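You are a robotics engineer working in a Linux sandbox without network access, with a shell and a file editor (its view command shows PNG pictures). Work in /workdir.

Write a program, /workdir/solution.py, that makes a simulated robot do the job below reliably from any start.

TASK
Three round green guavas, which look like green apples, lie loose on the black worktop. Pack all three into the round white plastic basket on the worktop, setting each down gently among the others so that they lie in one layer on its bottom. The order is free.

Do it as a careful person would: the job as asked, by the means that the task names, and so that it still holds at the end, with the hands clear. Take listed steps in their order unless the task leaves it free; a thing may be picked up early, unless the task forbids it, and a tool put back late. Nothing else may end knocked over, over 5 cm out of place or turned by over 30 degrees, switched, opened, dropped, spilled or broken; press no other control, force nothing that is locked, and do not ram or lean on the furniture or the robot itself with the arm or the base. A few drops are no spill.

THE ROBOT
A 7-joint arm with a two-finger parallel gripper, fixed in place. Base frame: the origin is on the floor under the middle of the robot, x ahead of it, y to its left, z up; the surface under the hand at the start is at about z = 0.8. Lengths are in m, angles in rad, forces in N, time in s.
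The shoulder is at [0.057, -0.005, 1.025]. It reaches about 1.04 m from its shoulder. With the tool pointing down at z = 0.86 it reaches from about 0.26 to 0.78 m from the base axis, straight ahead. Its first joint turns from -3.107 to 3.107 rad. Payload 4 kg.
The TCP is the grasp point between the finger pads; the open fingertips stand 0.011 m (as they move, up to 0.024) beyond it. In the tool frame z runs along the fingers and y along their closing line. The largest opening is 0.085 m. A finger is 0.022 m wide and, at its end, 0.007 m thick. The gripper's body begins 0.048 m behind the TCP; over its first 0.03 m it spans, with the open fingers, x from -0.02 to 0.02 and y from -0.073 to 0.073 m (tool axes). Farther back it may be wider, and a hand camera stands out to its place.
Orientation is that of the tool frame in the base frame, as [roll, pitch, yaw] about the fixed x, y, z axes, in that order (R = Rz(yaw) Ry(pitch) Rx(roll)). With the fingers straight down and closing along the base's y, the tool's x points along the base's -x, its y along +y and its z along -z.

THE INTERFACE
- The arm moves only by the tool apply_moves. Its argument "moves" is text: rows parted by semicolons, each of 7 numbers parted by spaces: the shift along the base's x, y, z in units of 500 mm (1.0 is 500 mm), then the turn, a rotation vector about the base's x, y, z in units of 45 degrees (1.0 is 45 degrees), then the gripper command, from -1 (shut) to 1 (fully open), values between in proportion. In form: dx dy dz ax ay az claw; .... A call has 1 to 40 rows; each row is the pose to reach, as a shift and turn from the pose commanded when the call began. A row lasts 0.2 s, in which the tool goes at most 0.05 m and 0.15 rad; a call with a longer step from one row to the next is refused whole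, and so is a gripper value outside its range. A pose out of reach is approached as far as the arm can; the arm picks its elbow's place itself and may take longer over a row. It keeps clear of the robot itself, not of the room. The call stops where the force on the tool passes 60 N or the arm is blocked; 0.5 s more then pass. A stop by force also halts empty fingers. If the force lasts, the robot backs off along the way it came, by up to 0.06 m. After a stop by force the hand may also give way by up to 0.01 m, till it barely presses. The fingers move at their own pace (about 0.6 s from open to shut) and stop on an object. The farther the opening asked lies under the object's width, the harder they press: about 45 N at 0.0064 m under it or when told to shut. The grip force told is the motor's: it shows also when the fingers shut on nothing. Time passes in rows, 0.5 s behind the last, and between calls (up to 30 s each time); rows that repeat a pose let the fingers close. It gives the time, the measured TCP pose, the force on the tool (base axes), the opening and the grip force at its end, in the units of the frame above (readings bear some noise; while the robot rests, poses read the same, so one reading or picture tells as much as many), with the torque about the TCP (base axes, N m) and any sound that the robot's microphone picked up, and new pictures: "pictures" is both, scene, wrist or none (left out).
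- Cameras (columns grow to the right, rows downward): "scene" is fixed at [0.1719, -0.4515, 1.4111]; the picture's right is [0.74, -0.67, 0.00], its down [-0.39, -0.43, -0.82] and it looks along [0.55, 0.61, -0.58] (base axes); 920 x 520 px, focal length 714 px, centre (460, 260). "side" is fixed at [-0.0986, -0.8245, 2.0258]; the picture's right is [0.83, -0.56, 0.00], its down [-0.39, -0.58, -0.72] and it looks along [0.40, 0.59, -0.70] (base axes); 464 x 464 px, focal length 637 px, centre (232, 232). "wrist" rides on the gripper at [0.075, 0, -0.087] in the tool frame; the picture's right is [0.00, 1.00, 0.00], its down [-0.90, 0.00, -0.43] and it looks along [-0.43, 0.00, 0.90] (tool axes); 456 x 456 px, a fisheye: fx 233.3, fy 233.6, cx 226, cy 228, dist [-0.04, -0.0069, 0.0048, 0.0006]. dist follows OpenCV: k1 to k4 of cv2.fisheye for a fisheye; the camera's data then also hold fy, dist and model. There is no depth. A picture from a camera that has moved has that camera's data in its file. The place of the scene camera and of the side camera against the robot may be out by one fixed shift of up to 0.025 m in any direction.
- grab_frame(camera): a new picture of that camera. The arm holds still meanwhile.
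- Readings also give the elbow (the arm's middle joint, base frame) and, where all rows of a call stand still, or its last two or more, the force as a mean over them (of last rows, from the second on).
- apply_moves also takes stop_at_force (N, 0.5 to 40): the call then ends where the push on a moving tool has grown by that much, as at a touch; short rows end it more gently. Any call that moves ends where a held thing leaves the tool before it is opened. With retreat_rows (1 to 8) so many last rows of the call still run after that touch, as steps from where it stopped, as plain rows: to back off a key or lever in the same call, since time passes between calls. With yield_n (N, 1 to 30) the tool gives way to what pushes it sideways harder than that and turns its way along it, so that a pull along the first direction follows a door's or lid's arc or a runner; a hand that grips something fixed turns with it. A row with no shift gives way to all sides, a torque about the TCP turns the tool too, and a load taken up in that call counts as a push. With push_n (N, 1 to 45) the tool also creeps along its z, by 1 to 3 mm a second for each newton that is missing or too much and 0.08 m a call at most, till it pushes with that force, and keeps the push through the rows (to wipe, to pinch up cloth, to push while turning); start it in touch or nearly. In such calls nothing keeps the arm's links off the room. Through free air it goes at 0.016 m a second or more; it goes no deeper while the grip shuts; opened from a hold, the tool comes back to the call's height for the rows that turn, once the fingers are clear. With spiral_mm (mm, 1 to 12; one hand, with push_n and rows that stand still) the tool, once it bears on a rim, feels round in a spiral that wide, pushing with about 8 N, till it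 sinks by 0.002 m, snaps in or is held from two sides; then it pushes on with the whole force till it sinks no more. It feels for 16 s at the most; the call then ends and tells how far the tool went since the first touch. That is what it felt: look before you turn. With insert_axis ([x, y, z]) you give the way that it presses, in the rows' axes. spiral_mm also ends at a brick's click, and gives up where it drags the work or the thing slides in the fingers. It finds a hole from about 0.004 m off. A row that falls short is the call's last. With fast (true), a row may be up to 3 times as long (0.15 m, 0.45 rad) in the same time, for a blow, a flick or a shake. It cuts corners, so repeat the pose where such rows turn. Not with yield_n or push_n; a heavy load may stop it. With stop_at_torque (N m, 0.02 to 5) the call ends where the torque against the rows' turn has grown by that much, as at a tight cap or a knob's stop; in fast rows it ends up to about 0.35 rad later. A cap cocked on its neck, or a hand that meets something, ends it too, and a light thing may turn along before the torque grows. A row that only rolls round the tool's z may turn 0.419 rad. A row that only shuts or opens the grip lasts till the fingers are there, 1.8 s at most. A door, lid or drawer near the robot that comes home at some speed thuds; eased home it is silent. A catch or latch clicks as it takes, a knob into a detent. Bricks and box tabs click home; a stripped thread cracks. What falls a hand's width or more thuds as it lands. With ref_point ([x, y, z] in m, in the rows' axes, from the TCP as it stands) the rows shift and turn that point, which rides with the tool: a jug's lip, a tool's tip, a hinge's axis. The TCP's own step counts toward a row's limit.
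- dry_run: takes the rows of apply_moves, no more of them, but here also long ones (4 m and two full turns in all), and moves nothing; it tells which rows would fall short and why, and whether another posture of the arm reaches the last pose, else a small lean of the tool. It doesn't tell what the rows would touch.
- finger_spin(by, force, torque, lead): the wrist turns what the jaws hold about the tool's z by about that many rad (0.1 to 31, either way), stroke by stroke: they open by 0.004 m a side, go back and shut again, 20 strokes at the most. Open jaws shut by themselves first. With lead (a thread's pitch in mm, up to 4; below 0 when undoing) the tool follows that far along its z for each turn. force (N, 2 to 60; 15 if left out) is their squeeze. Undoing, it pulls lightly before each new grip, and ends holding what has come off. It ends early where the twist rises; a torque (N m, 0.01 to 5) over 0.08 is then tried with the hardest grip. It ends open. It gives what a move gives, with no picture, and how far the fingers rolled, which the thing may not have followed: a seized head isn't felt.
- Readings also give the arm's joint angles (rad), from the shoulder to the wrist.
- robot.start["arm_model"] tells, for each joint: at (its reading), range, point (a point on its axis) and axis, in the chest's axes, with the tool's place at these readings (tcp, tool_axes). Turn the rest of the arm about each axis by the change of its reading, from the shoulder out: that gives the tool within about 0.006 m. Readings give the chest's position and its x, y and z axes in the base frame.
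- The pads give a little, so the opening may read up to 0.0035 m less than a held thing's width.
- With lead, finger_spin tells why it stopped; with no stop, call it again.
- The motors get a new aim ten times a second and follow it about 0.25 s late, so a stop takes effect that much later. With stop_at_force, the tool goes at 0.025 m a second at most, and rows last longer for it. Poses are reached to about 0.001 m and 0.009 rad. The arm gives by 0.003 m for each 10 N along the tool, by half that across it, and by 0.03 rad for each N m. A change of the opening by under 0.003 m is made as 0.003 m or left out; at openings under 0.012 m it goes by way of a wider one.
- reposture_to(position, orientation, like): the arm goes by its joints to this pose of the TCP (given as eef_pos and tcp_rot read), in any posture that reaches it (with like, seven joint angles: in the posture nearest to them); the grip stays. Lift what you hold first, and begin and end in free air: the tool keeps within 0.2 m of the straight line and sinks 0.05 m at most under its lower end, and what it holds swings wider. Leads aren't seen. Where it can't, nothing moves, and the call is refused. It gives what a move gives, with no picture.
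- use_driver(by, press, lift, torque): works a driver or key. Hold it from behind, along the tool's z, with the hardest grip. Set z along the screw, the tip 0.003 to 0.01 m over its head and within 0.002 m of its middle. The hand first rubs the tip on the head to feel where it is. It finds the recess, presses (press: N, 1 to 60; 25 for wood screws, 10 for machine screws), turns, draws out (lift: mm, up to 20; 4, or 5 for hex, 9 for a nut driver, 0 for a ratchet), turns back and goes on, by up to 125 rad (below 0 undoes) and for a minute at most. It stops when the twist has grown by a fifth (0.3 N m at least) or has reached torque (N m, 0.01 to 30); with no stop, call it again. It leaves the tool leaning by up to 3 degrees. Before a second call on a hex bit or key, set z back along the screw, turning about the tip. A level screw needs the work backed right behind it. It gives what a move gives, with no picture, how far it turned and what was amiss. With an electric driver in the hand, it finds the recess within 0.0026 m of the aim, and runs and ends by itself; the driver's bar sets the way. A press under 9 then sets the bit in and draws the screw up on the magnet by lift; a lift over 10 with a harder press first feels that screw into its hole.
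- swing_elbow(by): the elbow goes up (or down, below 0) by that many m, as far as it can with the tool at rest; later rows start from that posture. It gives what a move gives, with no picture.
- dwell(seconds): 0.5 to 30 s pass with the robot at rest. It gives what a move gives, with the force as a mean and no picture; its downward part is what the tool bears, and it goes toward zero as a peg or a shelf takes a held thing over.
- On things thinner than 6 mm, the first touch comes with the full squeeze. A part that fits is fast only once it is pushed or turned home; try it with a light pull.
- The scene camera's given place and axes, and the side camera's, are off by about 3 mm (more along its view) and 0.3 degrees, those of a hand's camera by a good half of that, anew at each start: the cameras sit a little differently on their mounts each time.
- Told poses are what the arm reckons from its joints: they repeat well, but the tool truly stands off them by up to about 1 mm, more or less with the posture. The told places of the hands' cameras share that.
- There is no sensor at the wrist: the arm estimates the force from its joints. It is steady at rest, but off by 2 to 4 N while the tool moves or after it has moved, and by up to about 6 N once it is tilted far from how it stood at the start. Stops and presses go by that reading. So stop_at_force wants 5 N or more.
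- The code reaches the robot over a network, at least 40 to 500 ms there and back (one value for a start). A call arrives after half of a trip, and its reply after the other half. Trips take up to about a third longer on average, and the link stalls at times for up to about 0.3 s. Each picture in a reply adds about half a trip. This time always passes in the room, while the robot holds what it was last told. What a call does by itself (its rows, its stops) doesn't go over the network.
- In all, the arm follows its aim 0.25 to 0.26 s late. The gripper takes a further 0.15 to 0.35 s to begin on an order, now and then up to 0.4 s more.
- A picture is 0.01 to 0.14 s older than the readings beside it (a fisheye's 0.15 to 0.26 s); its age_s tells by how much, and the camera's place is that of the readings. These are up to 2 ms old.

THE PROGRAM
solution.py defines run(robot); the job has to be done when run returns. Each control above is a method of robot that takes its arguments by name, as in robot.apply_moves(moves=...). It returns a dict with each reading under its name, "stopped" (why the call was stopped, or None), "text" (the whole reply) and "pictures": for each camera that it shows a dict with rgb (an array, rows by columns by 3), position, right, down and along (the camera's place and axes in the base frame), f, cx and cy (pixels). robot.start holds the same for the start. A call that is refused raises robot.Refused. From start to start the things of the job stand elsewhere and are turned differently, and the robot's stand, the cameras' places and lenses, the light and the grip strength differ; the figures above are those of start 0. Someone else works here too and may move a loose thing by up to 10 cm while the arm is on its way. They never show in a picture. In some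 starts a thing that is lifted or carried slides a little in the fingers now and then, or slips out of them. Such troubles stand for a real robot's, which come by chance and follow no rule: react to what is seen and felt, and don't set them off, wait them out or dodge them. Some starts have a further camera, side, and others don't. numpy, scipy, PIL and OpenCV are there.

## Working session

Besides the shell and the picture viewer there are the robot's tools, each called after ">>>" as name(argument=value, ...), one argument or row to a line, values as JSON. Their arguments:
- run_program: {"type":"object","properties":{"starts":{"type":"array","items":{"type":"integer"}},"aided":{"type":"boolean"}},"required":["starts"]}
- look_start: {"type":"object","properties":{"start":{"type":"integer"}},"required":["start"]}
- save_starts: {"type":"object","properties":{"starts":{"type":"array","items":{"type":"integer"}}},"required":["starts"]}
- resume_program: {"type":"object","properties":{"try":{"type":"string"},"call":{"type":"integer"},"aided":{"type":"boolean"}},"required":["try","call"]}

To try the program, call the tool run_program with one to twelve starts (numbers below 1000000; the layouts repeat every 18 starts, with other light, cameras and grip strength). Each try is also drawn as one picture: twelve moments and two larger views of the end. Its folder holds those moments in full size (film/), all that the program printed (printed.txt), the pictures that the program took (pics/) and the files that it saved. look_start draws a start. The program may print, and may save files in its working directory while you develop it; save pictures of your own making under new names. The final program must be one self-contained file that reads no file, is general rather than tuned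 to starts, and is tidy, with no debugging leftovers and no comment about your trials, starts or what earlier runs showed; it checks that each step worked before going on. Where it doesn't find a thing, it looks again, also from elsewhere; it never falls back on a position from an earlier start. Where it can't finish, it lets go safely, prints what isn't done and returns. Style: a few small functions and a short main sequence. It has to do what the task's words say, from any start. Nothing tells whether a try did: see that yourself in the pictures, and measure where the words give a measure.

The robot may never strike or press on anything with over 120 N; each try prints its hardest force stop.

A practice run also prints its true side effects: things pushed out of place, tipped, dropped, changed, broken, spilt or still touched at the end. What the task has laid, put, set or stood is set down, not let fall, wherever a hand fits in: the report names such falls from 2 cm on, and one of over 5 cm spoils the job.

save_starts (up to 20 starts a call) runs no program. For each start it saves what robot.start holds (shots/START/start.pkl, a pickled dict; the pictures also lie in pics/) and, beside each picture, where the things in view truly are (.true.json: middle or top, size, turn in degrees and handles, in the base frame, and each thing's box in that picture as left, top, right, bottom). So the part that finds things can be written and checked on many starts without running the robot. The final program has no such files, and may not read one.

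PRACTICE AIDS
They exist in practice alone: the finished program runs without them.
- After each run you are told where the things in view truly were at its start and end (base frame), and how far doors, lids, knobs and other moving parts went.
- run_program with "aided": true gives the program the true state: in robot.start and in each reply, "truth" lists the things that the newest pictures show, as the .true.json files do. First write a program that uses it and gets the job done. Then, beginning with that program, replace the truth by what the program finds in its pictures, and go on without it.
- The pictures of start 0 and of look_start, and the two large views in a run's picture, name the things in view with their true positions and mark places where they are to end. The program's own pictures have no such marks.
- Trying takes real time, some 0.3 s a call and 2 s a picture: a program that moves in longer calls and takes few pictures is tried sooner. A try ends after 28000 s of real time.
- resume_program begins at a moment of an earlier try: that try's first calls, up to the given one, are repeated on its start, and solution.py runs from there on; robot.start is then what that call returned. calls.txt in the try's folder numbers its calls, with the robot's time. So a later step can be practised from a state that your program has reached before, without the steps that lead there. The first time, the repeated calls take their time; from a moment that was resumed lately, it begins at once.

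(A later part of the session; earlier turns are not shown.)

>>> run_program(
  starts=[180000,271801,314156,402141,577210,618035,707118,832057,904202,123453,65548,999011],
)

```text
start 180000: the program ran to its end; ended at 163 s after 102 calls; force stops 0; side effects: none; picture: runs/033_start180000/film.png
truly, at the start (base frame, m): guava middle [0.663, -0.178, 0.835], turned -71.0 degrees; guava basket top [0.841, 0.071, 0.804], turned -135.0 degrees; guava middle [0.632, -0.006, 0.833], turned -124.0 degrees; guava middle [0.465, 0.198, 0.835], turned -84.0 degrees; flask carrying handle middle [0.827, -0.346, 1.027], turned to 0.0 degrees (shut -130.0, open 0.0); plastic bowl middle [0.813, -0.247, 0.827], turned -135.0 degrees; vacuum flask middle [0.888, -0.36, 0.972], turned -120.0 degrees
truly, at the end (base frame, m): guava middle [0.891, 0.044, 0.839], turned -123.0 degrees; guava basket top [0.841, 0.071, 0.804], turned -135.0 degrees; guava middle [0.855, 0.113, 0.837], turned -92.0 degrees; guava middle [0.822, 0.048, 0.839], turned -59.0 degrees; plastic basket middle [0.841, 0.071, 0.83], turned -135.0 degrees; sugar jar lid middle [0.983, 0.184, 0.944], turned -85.0 degrees; pepper jar lid middle [0.936, -0.118, 0.944], turned -100.0 degrees; salt jar lid middle [1.008, -0.035, 0.944], turned -60.0 degrees; sugar jar middle [0.983, 0.184, 0.874], turned -85.0 degrees; pepper jar middle [0.936, -0.118, 0.874], turned -100.0 degrees; salt jar middle [1.008, -0.035, 0.874], turned -60.0 degrees; fish sauce bottle middle [1.054, 0.099, 0.934], turned -95.0 degrees; bag of greens middle [0.795, 0.345, 0.893]; fish sauce bottle cap middle [1.054, 0.099, 1.063], turned -95.0 degrees; fried shallots jar middle [0.974, 0.288, 0.88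], turned -75.0 degrees; sealed still water bottle middle [1.089, 0.007, 0.935], turned -95.0 degrees
truly, parts that move: flask carrying handle turns from -130 (shut) to 0 (open) degrees: 0 at the start, 0 to 0 on the way, 0 at the end; second ring key slides from 0 (shut) to 2 (open) mm: -0 at the start, -0 to -0 on the way, -0 at the end; hob plus key slides from 0 (shut) to 2 (open) mm: -0 at the start, -0 to -0 on the way, -0 at the end; hob power key slides from 0 (shut) to 2 (open) mm: -0 at the start, -0 to -0 on the way, -0 at the end; hob minus key slides from 0 (shut) to 2 (open) mm: -0 at the start, -0 to -0 on the way, -0 at the end; first ring key slides from 0 (shut) to 2 (open) mm: -0 at the start, -0 to -0 on the way, -0 at the end; kettle switch turns from 0 (shut) to 14 (open) degrees: 0 at the start, 0 to 0 on the way, 0 at the end
All three guavas lie on the basket's bottom.

start 271801: the program ran to its end; ended at 176 s after 108 calls; force stops 0; side effects: none; picture: runs/033_start271801/film.png
truly, at the start (base frame, m): guava middle [0.615, -0.087, 0.835], turned 95.0 degrees; guava basket top [0.771, 0.071, 0.804], turned -135.0 degrees; guava middle [0.489, 0.066, 0.833], turned 108.0 degrees; guava middle [0.314, 0.225, 0.835], turned -131.0 degrees; second ring key middle [0.421, 0.272, 0.806], slid to -0.0 (shut 0.0, open 0.002); hob plus key middle [0.336, 0.357, 0.806], slid to -0.0 (shut 0.0, open 0.002); hob power key middle [0.293, 0.4, 0.806], slid to -0.0 (shut 0.0, open 0.002); bag of greens middle [0.724, 0.345, 0.893]; hob minus key middle [0.251, 0.442, 0.806], slid to -0.0 (shut 0.0, open 0.002); plastic basket middle [0.771, 0.071, 0.83], turned -135.0 degrees
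truly, at the end (base frame, m): guava middle [0.767, 0.133, 0.834], turned 62.0 degrees; guava basket top [0.771, 0.071, 0.804], turned -135.0 degrees; guava middle [0.812, 0.047, 0.837], turned 99.0 degrees; guava middle [0.731, 0.052, 0.839], turned 116.0 degrees; plastic basket middle [0.771, 0.071, 0.83], turned -135.0 degrees; sugar jar lid middle [0.912, 0.184, 0.944], turned -85.0 degrees; pepper jar lid middle [0.865, -0.118, 0.944], turned -100.0 degrees; salt jar lid middle [0.938, -0.035, 0.944], turned -60.0 degrees; sugar jar middle [0.912, 0.184, 0.874], turned -85.0 degrees; pepper jar middle [0.865, -0.118, 0.874], turned -100.0 degrees; salt jar middle [0.938, -0.035, 0.874], turned -60.0 degrees; fish sauce bottle middle [0.983, 0.099, 0.934], turned -95.0 degrees; bag of greens middle [0.724, 0.345, 0.893]; fish sauce bottle cap middle [0.983, 0.099, 1.063], turned -95.0 degrees; fried shallots jar middle [0.903, 0.288, 0.88], turned -75.0 degrees; sealed still water bottle middle [1.018, 0.007, 0.935], turned -95.0 degrees
truly, parts that move: second ring key slides from 0 (shut) to 2 (open) mm: -0 at the start, -0 to -0 on the way, -0 at the end; hob plus key slides from 0 (shut) to 2 (open) mm: -0 at the start, -0 to -0 on the way, -0 at the end; hob power key slides from 0 (shut) to 2 (open) mm: -0 at the start, -0 to -0 on the way, -0 at the end; hob minus key slides from 0 (shut) to 2 (open) mm: -0 at the start, -0 to -0 on the way, -0 at the end; flask carrying handle turns from -130 (shut) to 0 (open) degrees: 0 at the start, 0 to 0 on the way, 0 at the end; first ring key slides from 0 (shut) to 2 (open) mm: -0 at the start, -0 to -0 on the way, -0 at the end; kettle switch turns from 0 (shut) to 14 (open) degrees: 0 at the start, 0 to 0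 on the way, 0 at the end
All three guavas lie on the basket's bottom.

start 314156: the program ran to its end; ended at 191 s after 108 calls; force stops 0; side effects: none; picture: runs/033_start314156/film.png
truly, at the start (base frame, m): guava middle [0.593, -0.185, 0.835], turned 73.0 degrees; guava basket top [0.771, 0.071, 0.804], turned -135.0 degrees; guava middle [0.574, -0.006, 0.833], turned 145.0 degrees; guava middle [0.393, 0.17, 0.835], turned -63.0 degrees; second ring key middle [0.421, 0.272, 0.806], slid to -0.0 (shut 0.0, open 0.002); hob plus key middle [0.336, 0.357, 0.806], slid to -0.0 (shut 0.0, open 0.002); bag of dried onions middle [0.516, 0.124, 1.46], turned -135.0 degrees; hob power key middle [0.293, 0.4, 0.806], slid to -0.0 (shut 0.0, open 0.002)
truly, at the end (base frame, m): guava middle [0.755, 0.129, 0.834], turned 68.0 degrees; guava basket top [0.771, 0.071, 0.804], turned -135.0 degrees; guava middle [0.805, 0.03, 0.837], turned 165.0 degrees; guava middle [0.733, 0.051, 0.839], turned -64.0 degrees; plastic basket middle [0.771, 0.071, 0.83], turned -135.0 degrees; sugar jar lid middle [0.912, 0.184, 0.944], turned -85.0 degrees; pepper jar lid middle [0.865, -0.118, 0.944], turned -100.0 degrees; salt jar lid middle [0.938, -0.035, 0.944], turned -60.0 degrees; sugar jar middle [0.912, 0.184, 0.874], turned -85.0 degrees; pepper jar middle [0.865, -0.118, 0.874], turned -100.0 degrees; salt jar middle [0.938, -0.035, 0.874], turned -60.0 degrees; fish sauce bottle middle [0.983, 0.099, 0.934], turned -95.0 degrees; bag of greens middle [0.724, 0.345, 0.893]; fish sauce bottle cap middle [0.983, 0.099, 1.063], turned -95.0 degrees; fried shallots jar middle [0.903, 0.288, 0.88], turned -75.0 degrees; sealed still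 water bottle middle [1.018, 0.007, 0.935], turned -95.0 degrees
truly, parts that move: second ring key slides from 0 (shut) to 2 (open) mm: -0 at the start, -0 to -0 on the way, -0 at the end; hob plus key slides from 0 (shut) to 2 (open) mm: -0 at the start, -0 to -0 on the way, -0 at the end; hob power key slides from 0 (shut) to 2 (open) mm: -0 at the start, -0 to -0 on the way, -0 at the end; hob minus key slides from 0 (shut) to 2 (open) mm: -0 at the start, -0 to -0 on the way, -0 at the end; flask carrying handle turns from -130 (shut) to 0 (open) degrees: 0 at the start, 0 to 0 on the way, 0 at the end; first ring key slides from 0 (shut) to 2 (open) mm: -0 at the start, -0 to -0 on the way, -0 at the end; kettle switch turns from 0 (shut) to 14 (open) degrees: 0 at the start, 0 to 0 on the way, 0 at the end
All three guavas lie on the basket's bottom.

start 402141: the program ran to its end; ended at 205 s after 108 calls; force stops 0; side effects: none; picture: runs/033_start402141/film.png
truly, at the start (base frame, m): guava middle [0.561, -0.162, 0.835], turned -93.0 degrees; guava basket top [0.771, 0.071, 0.804], turned -135.0 degrees; guava middle [0.526, 0.023, 0.833], turned -110.0 degrees; guava middle [0.28, 0.318, 0.835], turned -148.0 degrees; flask carrying handle middle [0.756, -0.346, 1.027], turned to 0.0 degrees (shut -130.0, open 0.0); plastic bowl middle [0.743, -0.247, 0.827], turned -135.0 degrees; bag of dried onions middle [0.516, 0.124, 1.46], turned -135.0 degrees; pepper jar lid middle [0.865, -0.118, 0.944], turned -100.0 degrees
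truly, at the end (base frame, m): guava middle [0.781, 0.117, 0.839], turned -124.0 degrees; guava basket top [0.771, 0.071, 0.804], turned -135.0 degrees; guava middle [0.805, 0.036, 0.837], turned -12.0 degrees; guava middle [0.725, 0.059, 0.839], turned 103.0 degrees; plastic basket middle [0.771, 0.071, 0.83], turned -135.0 degrees; sugar jar lid middle [0.912, 0.184, 0.944], turned -85.0 degrees; pepper jar lid middle [0.865, -0.118, 0.944], turned -100.0 degrees; salt jar lid middle [0.938, -0.035, 0.944], turned -60.0 degrees; sugar jar middle [0.912, 0.184, 0.874], turned -85.0 degrees; pepper jar middle [0.865, -0.118, 0.874], turned -100.0 degrees; salt jar middle [0.938, -0.035, 0.874], turned -60.0 degrees; bag of greens middle [0.724, 0.345, 0.893]; fish sauce bottle middle [0.983, 0.099, 0.934], turned -95.0 degrees; fish sauce bottle cap middle [0.983, 0.099, 1.063], turned -95.0 degrees; fried shallots jar middle [0.903, 0.288, 0.88], turned -75.0 degrees; net of ginger middle [0.911, 0.297, 1.061], turned -45.0 degrees
truly, parts that move: flask carrying handle turns from -130 (shut) to 0 (open) degrees: 0 at the start, 0 to 0 on the way, 0 at the end; second ring key slides from 0 (shut) to 2 (open) mm: -0 at the start, -0 to -0 on the way, -0 at the end; hob plus key slides from 0 (shut) to 2 (open) mm: -0 at the start, -0 to -0 on the way, -0 at the end; hob power key slides from 0 (shut) to 2 (open) mm: -0 at the start, -0 to -0 on the way, -0 at the end; hob minus key slides from 0 (shut) to 2 (open) mm: -0 at the start, -0 to -0 on the way, -0 at the end; first ring key slides from 0 (shut) to 2 (open) mm: -0 at the start, -0 to -0 on the way, -0 at the end; kettle switch turns from 0 (shut) to 14 (open) degrees: 0 at the start, 0 to 0 on the way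, 0 at the end
All three guavas lie on the basket's bottom.

start 577210: the program ran to its end; ended at 172 s after 108 calls; force stops 0; side effects: none; picture: runs/033_start577210/film.png
truly, at the start (base frame, m): guava middle [0.526, -0.194, 0.835], turned -139.0 degrees; guava basket top [0.735, 0.035, 0.804], turned -135.0 degrees; guava middle [0.439, 0.06, 0.833], turned -141.0 degrees; guava middle [0.287, 0.181, 0.835], turned 100.0 degrees; second ring key middle [0.385, 0.237, 0.806], slid to -0.0 (shut 0.0, open 0.002); hob plus key middle [0.3, 0.322, 0.806], slid to -0.0 (shut 0.0, open 0.002); hob power key middle [0.258, 0.364, 0.806], slid to -0.0 (shut 0.0, open 0.002); hob minus key middle [0.216, 0.407, 0.806], slid to -0.0 (shut 0.0, open 0.002); bag of greens middle [0.689, 0.31, 0.893]; plastic basket middle [0.735, 0.035, 0.83], turned -135.0 degrees; bag of dried onions middle [0.481, 0.088, 1.46], turned -135.0 degrees
truly, at the end (base frame, m): guava middle [0.754, 0.078, 0.839], turned -127.0 degrees; guava basket top [0.735, 0.035, 0.804], turned -135.0 degrees; guava middle [0.768, -0.003, 0.837], turned -10.0 degrees; guava middle [0.675, 0.021, 0.838], turned 104.0 degrees; plastic basket middle [0.735, 0.035, 0.83], turned -135.0 degrees; sugar jar lid middle [0.877, 0.149, 0.944], turned -85.0 degrees; pepper jar lid middle [0.829, -0.153, 0.944], turned -100.0 degrees; sugar jar middle [0.877, 0.149, 0.874], turned -85.0 degrees; salt jar lid middle [0.902, -0.071, 0.944], turned -60.0 degrees; pepper jar middle [0.829, -0.153, 0.874], turned -100.0 degrees; salt jar middle [0.902, -0.071, 0.874], turned -60.0 degrees; bag of greens middle [0.689, 0.31, 0.893]; fish sauce bottle middle [0.948, 0.064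, 0.934], turned -95.0 degrees; fish sauce bottle cap middle [0.948, 0.064, 1.063], turned -95.0 degrees; fried shallots jar middle [0.868, 0.253, 0.88], turned -75.0 degrees; net of ginger middle [0.876, 0.261, 1.061], turned -45.0 degrees
truly, parts that move: second ring key slides from 0 (shut) to 2 (open) mm: -0 at the start, -0 to -0 on the way, -0 at the end; hob plus key slides from 0 (shut) to 2 (open) mm: -0 at the start, -0 to -0 on the way, -0 at the end; hob power key slides from 0 (shut) to 2 (open) mm: -0 at the start, -0 to -0 on the way, -0 at the end; hob minus key slides from 0 (shut) to 2 (open) mm: -0 at the start, -0 to -0 on the way, -0 at the end; flask carrying handle turns from -130 (shut) to 0 (open) degrees: 0 at the start, 0 to 0 on the way, 0 at the end; first ring key slides from 0 (shut) to 2 (open) mm: -0 at the start, -0 to -0 on the way, -0 at the end; kettle switch turns from 0 (shut) to 14 (open) degrees: 0 at the start, 0 to 0 on the way, 0 at the end
All three guavas lie on the basket's bottom.

start 618035: the program ran to its end; ended at 209 s after 106 calls; force stops 0; side effects: none; picture: runs/033_start618035/film.png
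truly, at the start (base frame, m): guava middle [0.519, -0.208, 0.835], turned 100.0 degrees; guava basket top [0.771, 0.071, 0.804], turned -135.0 degrees; guava middle [0.508, 0.019, 0.833], turned -147.0 degrees; guava middle [0.411, 0.169, 0.835], turned 126.0 degrees; second ring key middle [0.421, 0.272, 0.806], slid to -0.0 (shut 0.0, open 0.002); bag of dried onions middle [0.516, 0.124, 1.46], turned -135.0 degrees; plastic basket middle [0.771, 0.071, 0.83], turned -135.0 degrees; plastic bowl middle [0.743, -0.247, 0.827], turned -135.0 degrees; pepper jar lid middle [0.865, -0.118, 0.944], turned -100.0 degrees; flask carrying handle middle [0.756, -0.346, 1.027], turned to 0.0 degrees (shut -130.0, open 0.0)
truly, at the end (base frame, m): guava middle [0.71, 0.059, 0.838], turned 102.0 degrees; guava basket top [0.771, 0.071, 0.804], turned -135.0 degrees; guava middle [0.791, 0.112, 0.837], turned -111.0 degrees; guava middle [0.796, 0.031, 0.839], turned 148.0 degrees; plastic basket middle [0.771, 0.071, 0.83], turned -135.0 degrees; sugar jar lid middle [0.912, 0.184, 0.944], turned -85.0 degrees; pepper jar lid middle [0.865, -0.118, 0.944], turned -100.0 degrees; salt jar lid middle [0.938, -0.035, 0.944], turned -60.0 degrees; sugar jar middle [0.912, 0.184, 0.874], turned -85.0 degrees; pepper jar middle [0.865, -0.118, 0.874], turned -100.0 degrees; salt jar middle [0.938, -0.035, 0.874], turned -60.0 degrees; fish sauce bottle middle [0.983, 0.099, 0.934], turned -95.0 degrees; bag of greens middle [0.724, 0.345, 0.893]; fish sauce bottle cap middle [0.983, 0.099, 1.063], turned -95.0 degrees; fried shallots jar middle [0.903, 0.288, 0.88], turned -75.0 degrees; sealed still water bottle middle [1.018, 0.007, 0.935], turned -95.0 degrees
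truly, parts that move: second ring key slides from 0 (shut) to 2 (open) mm: -0 at the start, -0 to -0 on the way, -0 at the end; flask carrying handle turns from -130 (shut) to 0 (open) degrees: 0 at the start, 0 to 0 on the way, 0 at the end; hob plus key slides from 0 (shut) to 2 (open) mm: -0 at the start, -0 to -0 on the way, -0 at the end; hob power key slides from 0 (shut) to 2 (open) mm: -0 at the start, -0 to -0 on the way, -0 at the end; hob minus key slides from 0 (shut) to 2 (open) mm: -0 at the start, -0 to -0 on the way, -0 at the end; first ring key slides from 0 (shut) to 2 (open) mm: -0 at the start, -0 to -0 on the way, -0 at the end; kettle switch turns from 0 (shut) to 14 (open) degrees: 0 at the start, 0 to 0 on the way, 0 at the end
All three guavas lie on the basket's bottom.

start 707118: the program ran to its end; ended at 160 s after 108 calls; force stops 0; side effects: none; picture: runs/033_start707118/film.png
truly, at the start (base frame, m): guava middle [0.572, -0.107, 0.835], turned 29.0 degrees; guava basket top [0.771, 0.071, 0.804], turned -135.0 degrees; guava middle [0.488, 0.061, 0.833], turned 157.0 degrees; guava middle [0.346, 0.176, 0.835], turned 139.0 degrees; flask carrying handle middle [0.756, -0.346, 1.027], turned to 0.0 degrees (shut -130.0, open 0.0); plastic bowl middle [0.743, -0.247, 0.827], turned -135.0 degrees; pepper jar lid middle [0.865, -0.118, 0.944], turned -100.0 degrees; plastic basket middle [0.771, 0.071, 0.83], turned -135.0 degrees; pepper jar middle [0.865, -0.118, 0.874], turned -100.0 degrees
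truly, at the end (base frame, m): guava middle [0.8, 0.04, 0.839], turned 151.0 degrees; guava basket top [0.771, 0.071, 0.804], turned -135.0 degrees; guava middle [0.783, 0.119, 0.837], turned 71.0 degrees; guava middle [0.729, 0.063, 0.839], turned 108.0 degrees; plastic basket middle [0.771, 0.071, 0.83], turned -135.0 degrees; sugar jar lid middle [0.912, 0.184, 0.944], turned -85.0 degrees; pepper jar lid middle [0.865, -0.118, 0.944], turned -100.0 degrees; salt jar lid middle [0.938, -0.035, 0.944], turned -60.0 degrees; sugar jar middle [0.912, 0.184, 0.874], turned -85.0 degrees; pepper jar middle [0.865, -0.118, 0.874], turned -100.0 degrees; salt jar middle [0.938, -0.035, 0.874], turned -60.0 degrees; bag of greens middle [0.724, 0.345, 0.893]; fish sauce bottle middle [0.983, 0.099, 0.934], turned -95.0 degrees; fish sauce bottle cap middle [0.983, 0.099, 1.063], turned -95.0 degrees; fried shallots jar middle [0.903, 0.288, 0.88], turned -75.0 degrees; net of ginger middle [0.911, 0.297, 1.061], turned -45.0 degrees
truly, parts that move: flask carrying handle turns from -130 (shut) to 0 (open) degrees: 0 at the start, 0 to 0 on the way, 0 at the end; second ring key slides from 0 (shut) to 2 (open) mm: -0 at the start, -0 to -0 on the way, -0 at the end; hob plus key slides from 0 (shut) to 2 (open) mm: -0 at the start, -0 to -0 on the way, -0 at the end; hob power key slides from 0 (shut) to 2 (open) mm: -0 at the start, -0 to -0 on the way, -0 at the end; hob minus key slides from 0 (shut) to 2 (open) mm: -0 at the start, -0 to -0 on the way, -0 at the end; first ring key slides from 0 (shut) to 2 (open) mm: -0 at the start, -0 to -0 on the way, -0 at the end; kettle switch turns from 0 (shut) to 14 (open) degrees: 0 at the start, 0 to 0 on the way, 0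 at the end
All three guavas lie on the basket's bottom.

start 832057: the program ran to its end; ended at 177 s after 104 calls; force stops 0; side effects: none; picture: runs/033_start832057/film.png
truly, at the start (base frame, m): guava middle [0.582, -0.09, 0.835], turned 142.0 degrees; guava basket top [0.735, 0.035, 0.804], turned -135.0 degrees; guava middle [0.523, -0.178, 0.833], turned 70.0 degrees; guava middle [0.308, 0.168, 0.835], turned -98.0 degrees; plastic basket middle [0.735, 0.035, 0.83], turned -135.0 degrees; pepper jar lid middle [0.829, -0.153, 0.944], turned -100.0 degrees; second ring key middle [0.385, 0.237, 0.806], slid to -0.0 (shut 0.0, open 0.002); plastic bowl middle [0.707, -0.283, 0.827], turned -135.0 degrees; pepper jar middle [0.829, -0.153, 0.874], turned -100.0 degrees; bag of dried onions middle [0.481, 0.088, 1.46], turned -135.0 degrees; flask carrying handle middle [0.721, -0.381, 1.027], turned to 0.0 degrees (shut -130.0, open 0.0); salt jar lid middle [0.902, -0.071, 0.944], turned -60.0 degrees; bag of greens middle [0.689, 0.31, 0.893]; salt jar middle [0.902, -0.071, 0.874], turned -60.0 degrees
truly, at the end (base frame, m): guava middle [0.761, -0.005, 0.839], turned 143.0 degrees; guava basket top [0.735, 0.036, 0.804], turned -135.0 degrees; guava middle [0.755, 0.079, 0.837], turned 64.0 degrees; guava middle [0.698, 0.035, 0.839], turned -81.0 degrees; plastic basket middle [0.735, 0.036, 0.83], turned -135.0 degrees; sugar jar lid middle [0.877, 0.149, 0.944], turned -85.0 degrees; pepper jar lid middle [0.829, -0.153, 0.944], turned -100.0 degrees; sugar jar middle [0.877, 0.149, 0.874], turned -85.0 degrees; salt jar lid middle [0.902, -0.071, 0.944], turned -60.0 degrees; pepper jar middle [0.829,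 -0.153, 0.874], turned -100.0 degrees; salt jar middle [0.902, -0.071, 0.874], turned -60.0 degrees; bag of greens middle [0.689, 0.31, 0.893]; fish sauce bottle middle [0.948, 0.064, 0.934], turned -95.0 degrees; fish sauce bottle cap middle [0.948, 0.064, 1.063], turned -95.0 degrees; fried shallots jar middle [0.868, 0.253, 0.88], turned -75.0 degrees; net of ginger middle [0.876, 0.261, 1.061], turned -45.0 degrees
truly, parts that move: second ring key slides from 0 (shut) to 2 (open) mm: -0 at the start, -0 to -0 on the way, -0 at the end; flask carrying handle turns from -130 (shut) to 0 (open) degrees: 0 at the start, 0 to 0 on the way, 0 at the end; hob plus key slides from 0 (shut) to 2 (open) mm: -0 at the start, -0 to -0 on the way, -0 at the end; hob power key slides from 0 (shut) to 2 (open) mm: -0 at the start, -0 to -0 on the way, -0 at the end; hob minus key slides from 0 (shut) to 2 (open) mm: -0 at the start, -0 to -0 on the way, -0 at the end; first ring key slides from 0 (shut) to 2 (open) mm: -0 at the start, -0 to -0 on the way, -0 at the end; kettle switch turns from 0 (shut) to 14 (open) degrees: 0 at the start, 0 to 0 on the way, 0 at the end
All three guavas lie on the basket's bottom.

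start 904202: the program ran to its end; ended at 210 s after 108 calls; force stops 0; side effects: none; picture: runs/033_start904202/film.png
truly, at the start (base frame, m): guava middle [0.559, -0.148, 0.835], turned 16.0 degrees; guava basket top [0.735, 0.035, 0.804], turned -135.0 degrees; guava middle [0.433, -0.211, 0.833], turned -84.0 degrees; guava middle [0.301, 0.159, 0.835], turned 32.0 degrees; flask carrying handle middle [0.721, -0.381, 1.027], turned to 0.0 degrees (shut -130.0, open 0.0); plastic bowl middle [0.707, -0.283, 0.827], turned -135.0 degrees; tap spout middle [0.505, -0.694, 1.049], turned to -50.0 degrees (shut -50.0, open 55.0)
truly, at the end (base frame, m): guava middle [0.73, 0.094, 0.834], turned 62.0 degrees; guava basket top [0.735, 0.036, 0.804], turned -135.0 degrees; guava middle [0.786, 0.019, 0.837], turned -91.0 degrees; guava middle [0.714, 0.008, 0.839], turned -79.0 degrees; plastic basket middle [0.735, 0.036, 0.83], turned -135.0 degrees; sugar jar lid middle [0.877, 0.149, 0.944], turned -85.0 degrees; pepper jar lid middle [0.829, -0.153, 0.944], turned -100.0 degrees; salt jar lid middle [0.902, -0.071, 0.944], turned -60.0 degrees; sugar jar middle [0.877, 0.149, 0.874], turned -85.0 degrees; pepper jar middle [0.829, -0.153, 0.874], turned -100.0 degrees; salt jar middle [0.902, -0.071, 0.874], turned -60.0 degrees; fish sauce bottle middle [0.948, 0.064, 0.934], turned -95.0 degrees; bag of greens middle [0.689, 0.31, 0.893]; fried shallots jar middle [0.868, 0.253, 0.88], turned -75.0 degrees; net of ginger middle [0.876, 0.261, 1.061], turned -45.0 degrees; sealed still water bottle middle [0.983, -0.028, 0.935], turned -95.0 degrees
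truly, parts that move: flask carrying handle turns from -130 (shut) to 0 (open) degrees: 0 at the start, 0 to 0 on the way, 0 at the end; tap spout turns from -50 (shut) to 55 (open) degrees: -50 at the start, -50 to -50 on the way, -50 at the end; second ring key slides from 0 (shut) to 2 (open) mm: -0 at the start, -0 to -0 on the way, -0 at the end; hob plus key slides from 0 (shut) to 2 (open) mm: -0 at the start, -0 to -0 on the way, -0 at the end; hob power key slides from 0 (shut) to 2 (open) mm: -0 at the start, -0 to -0 on the way, -0 at the end; hob minus key slides from 0 (shut) to 2 (open) mm: -0 at the start, -0 to -0 on the way, -0 at the end; first ring key slides from 0 (shut) to 2 (open) mm: -0 at the start, -0 to -0 on the way, -0 at the end; kettle switch turns from 0 (shut) to 14 (open) degrees: 0 at the start, 0 to 0 on the way, 0 at the end
All three guavas lie on the basket's bottom.

start 123453: the program ran to its end; ended at 204 s after 108 calls; force stops 0; side effects: none; picture: runs/033_start123453/film.png
truly, at the start (base frame, m): guava middle [0.613, -0.075, 0.835], turned -73.0 degrees; guava basket top [0.771, 0.071, 0.804], turned -135.0 degrees; guava middle [0.535, 0.009, 0.833], turned -96.0 degrees; guava middle [0.45, 0.108, 0.835], turned -8.0 degrees; second ring key middle [0.421, 0.272, 0.806], slid to -0.0 (shut 0.0, open 0.002); hob plus key middle [0.336, 0.357, 0.806], slid to -0.0 (shut 0.0, open 0.002); hob power key middle [0.293, 0.4, 0.806], slid to -0.0 (shut 0.0, open 0.002); hob minus key middle [0.251, 0.442, 0.806], slid to -0.0 (shut 0.0, open 0.002); bag of dried onions middle [0.516, 0.124, 1.46], turned -135.0 degrees; bag of greens middle [0.724, 0.345, 0.893]
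truly, at the end (base frame, m): guava middle [0.8, 0.036, 0.839], turned -24.0 degrees; guava basket top [0.771, 0.071, 0.804], turned -135.0 degrees; guava middle [0.775, 0.115, 0.837], turned -108.0 degrees; guava middle [0.727, 0.057, 0.839], turned -60.0 degrees; plastic basket middle [0.771, 0.071, 0.83], turned -135.0 degrees; sugar jar lid middle [0.912, 0.184, 0.944], turned -85.0 degrees; pepper jar lid middle [0.865, -0.118, 0.944], turned -100.0 degrees; salt jar lid middle [0.938, -0.035, 0.944], turned -60.0 degrees; sugar jar middle [0.912, 0.184, 0.874], turned -85.0 degrees; pepper jar middle [0.865, -0.118, 0.874], turned -100.0 degrees; salt jar middle [0.938, -0.035, 0.874], turned -60.0 degrees; bag of greens middle [0.724, 0.345, 0.893]; fish sauce bottle middle [0.983, 0.099, 0.934], turned -95.0 degrees; fish sauce bottle cap middle [0.983, 0.099, 1.063], turned -95.0 degrees; fried shallots jar middle [0.903, 0.288, 0.88], turned -75.0 degrees; net of ginger middle [0.911, 0.296, 1.061], turned -45.0 degrees
truly, parts that move: second ring key slides from 0 (shut) to 2 (open) mm: -0 at the start, -0 to -0 on the way, -0 at the end; hob plus key slides from 0 (shut) to 2 (open) mm: -0 at the start, -0 to -0 on the way, -0 at the end; hob power key slides from 0 (shut) to 2 (open) mm: -0 at the start, -0 to -0 on the way, -0 at the end; hob minus key slides from 0 (shut) to 2 (open) mm: -0 at the start, -0 to -0 on the way, -0 at the end; first ring key slides from 0 (shut) to 2 (open) mm: -0 at the start, -0 to -0 on the way, -0 at the end; flask carrying handle turns from -130 (shut) to 0 (open) degrees: 0 at the start, 0 to 0 on the way, 0 at the end; kettle switch turns from 0 (shut) to 14 (open) degrees: 0 at the start, 0 to 0 on the way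, 0 at the end
All three guavas lie on the basket's bottom.

start 65548: the program ran to its end; ended at 161 s after 108 calls; force stops 0; side effects: none; picture: runs/033_start65548/film.png
truly, at the start (base frame, m): guava middle [0.521, -0.166, 0.835], turned -129.0 degrees; guava basket top [0.735, 0.035, 0.804], turned -135.0 degrees; guava middle [0.449, 0.027, 0.833], turned 69.0 degrees; guava middle [0.349, 0.166, 0.835], turned -64.0 degrees; second ring key middle [0.385, 0.237, 0.806], slid to -0.0 (shut 0.0, open 0.002); hob plus key middle [0.3, 0.322, 0.806], slid to -0.0 (shut 0.0, open 0.002); hob power key middle [0.258, 0.364, 0.806], slid to -0.0 (shut 0.0, open 0.002); bag of dried onions middle [0.481, 0.088, 1.46], turned -135.0 degrees; bag of greens middle [0.689, 0.31, 0.893]; hob minus key middle [0.216, 0.407, 0.806], slid to -0.0 (shut 0.0, open 0.002); plastic basket middle [0.735, 0.035, 0.83], turned -135.0 degrees
truly, at the end (base frame, m): guava middle [0.752, 0.077, 0.839], turned -126.0 degrees; guava basket top [0.735, 0.035, 0.804], turned -135.0 degrees; guava middle [0.764, -0.005, 0.837], turned 165.0 degrees; guava middle [0.692, 0.023, 0.839], turned -69.0 degrees; plastic basket middle [0.735, 0.035, 0.83], turned -135.0 degrees; sugar jar lid middle [0.877, 0.149, 0.944], turned -85.0 degrees; pepper jar lid middle [0.829, -0.153, 0.944], turned -100.0 degrees; salt jar lid middle [0.902, -0.071, 0.944], turned -60.0 degrees; sugar jar middle [0.877, 0.149, 0.874], turned -85.0 degrees; pepper jar middle [0.829, -0.153, 0.874], turned -100.0 degrees; salt jar middle [0.902, -0.071, 0.874], turned -60.0 degrees; bag of greens middle [0.689, 0.31, 0.893]; fish sauce bottle middle [0.948, 0.064, 0.934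], turned -95.0 degrees; fish sauce bottle cap middle [0.948, 0.064, 1.063], turned -95.0 degrees; fried shallots jar middle [0.868, 0.253, 0.88], turned -75.0 degrees; net of ginger middle [0.876, 0.261, 1.061], turned -45.0 degrees
truly, parts that move: second ring key slides from 0 (shut) to 2 (open) mm: -0 at the start, -0 to -0 on the way, -0 at the end; hob plus key slides from 0 (shut) to 2 (open) mm: -0 at the start, -0 to -0 on the way, -0 at the end; hob power key slides from 0 (shut) to 2 (open) mm: -0 at the start, -0 to -0 on the way, -0 at the end; hob minus key slides from 0 (shut) to 2 (open) mm: -0 at the start, -0 to -0 on the way, -0 at the end; flask carrying handle turns from -130 (shut) to 0 (open) degrees: 0 at the start, 0 to 0 on the way, 0 at the end; first ring key slides from 0 (shut) to 2 (open) mm: -0 at the start, -0 to -0 on the way, -0 at the end; kettle switch turns from 0 (shut) to 14 (open) degrees: 0 at the start, 0 to 0 on the way, 0 at the end
All three guavas lie on the basket's bottom.

start 999011: the program ran to its end; ended at 168 s after 108 calls; force stops 0; side effects: none; picture: runs/033_start999011/film.png
truly, at the start (base frame, m): guava middle [0.449, -0.195, 0.835], turned 45.0 degrees; guava basket top [0.735, 0.106, 0.804], turned -135.0 degrees; guava middle [0.515, 0.015, 0.833], turned -14.0 degrees; guava middle [0.33, 0.212, 0.835], turned -133.0 degrees; hob plus key middle [0.3, 0.393, 0.806], slid to -0.0 (shut 0.0, open 0.002); hob power key middle [0.258, 0.435, 0.806], slid to -0.0 (shut 0.0, open 0.002); second ring key middle [0.385, 0.308, 0.806], slid to -0.0 (shut 0.0, open 0.002); hob minus key middle [0.216, 0.477, 0.806], slid to -0.0 (shut 0.0, open 0.002); first ring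 key middle [0.131, 0.562, 0.806], slid to -0.0 (shut 0.0, open 0.002); kettle switch middle [0.285, 0.673, 0.844], turned to 0.0 degrees (shut 0.0, open 14.0); bag of greens middle [0.689, 0.38, 0.893]; kettle lid middle [0.298, 0.778, 1.039], turned to -0.0 degrees (shut 0.0, open 82.0); glass kettle middle [0.294, 0.75, 0.929], turned -97.0 degrees; hood visor middle [0.162, 0.389, 1.437], turned to -0.0 degrees (shut 0.0, open 70.0); bag of dried onions middle [0.481, 0.159, 1.46], turned -135.0 degrees
truly, at the end (base frame, m): guava middle [0.714, 0.161, 0.834], turned 73.0 degrees; guava basket top [0.735, 0.106, 0.804], turned -135.0 degrees; guava middle [0.77, 0.074, 0.837], turned -4.0 degrees; guava middle [0.693, 0.088, 0.839], turned 125.0 degrees; plastic basket middle [0.735, 0.106, 0.83], turned -135.0 degrees; pepper jar lid middle [0.829, -0.083, 0.944], turned -100.0 degrees; sugar jar lid middle [0.877, 0.219, 0.944], turned -85.0 degrees; salt jar lid middle [0.902, 0.0, 0.944], turned -60.0 degrees; pepper jar middle [0.829, -0.083, 0.874], turned -100.0 degrees; sugar jar middle [0.877, 0.219, 0.874], turned -85.0 degrees; salt jar middle [0.902, 0.0, 0.874], turned -60.0 degrees; fish sauce bottle middle [0.947, 0.135, 0.934], turned -95.0 degrees; bag of greens middle [0.689, 0.38, 0.893]; fish sauce bottle cap middle [0.947, 0.135, 1.063], turned -95.0 degrees; fried shallots jar middle [0.868, 0.323, 0.88], turned -75.0 degrees; sealed still water bottle middle [0.983, 0.043, 0.935], turned -95.0 degrees
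truly, parts that move: hob plus key slides from 0 (shut) to 2 (open) mm: -0 at the start, -0 to -0 on the way, -0 at the end; hob power key slides from 0 (shut) to 2 (open) mm: -0 at the start, -0 to -0 on the way, -0 at the end; second ring key slides from 0 (shut) to 2 (open) mm: -0 at the start, -0 to -0 on the way, -0 at the end; hob minus key slides from 0 (shut) to 2 (open) mm: -0 at the start, -0 to -0 on the way, -0 at the end; first ring key slides from 0 (shut) to 2 (open) mm: -0 at the start, -0 to -0 on the way, -0 at the end; kettle switch turns from 0 (shut) to 14 (open) degrees: 0 at the start, 0 to 0 on the way, 0 at the end; kettle lid turns from 0 (shut) to 82 (open) degrees: -0 at the start, -0 to -0 on the way, -0 at the end; hood visor turns from 0 (shut) to 70 (open) degrees: -0 at the start, -0 to -0 on the way, -0 at the end
All three guavas lie on the basket's bottom.
```

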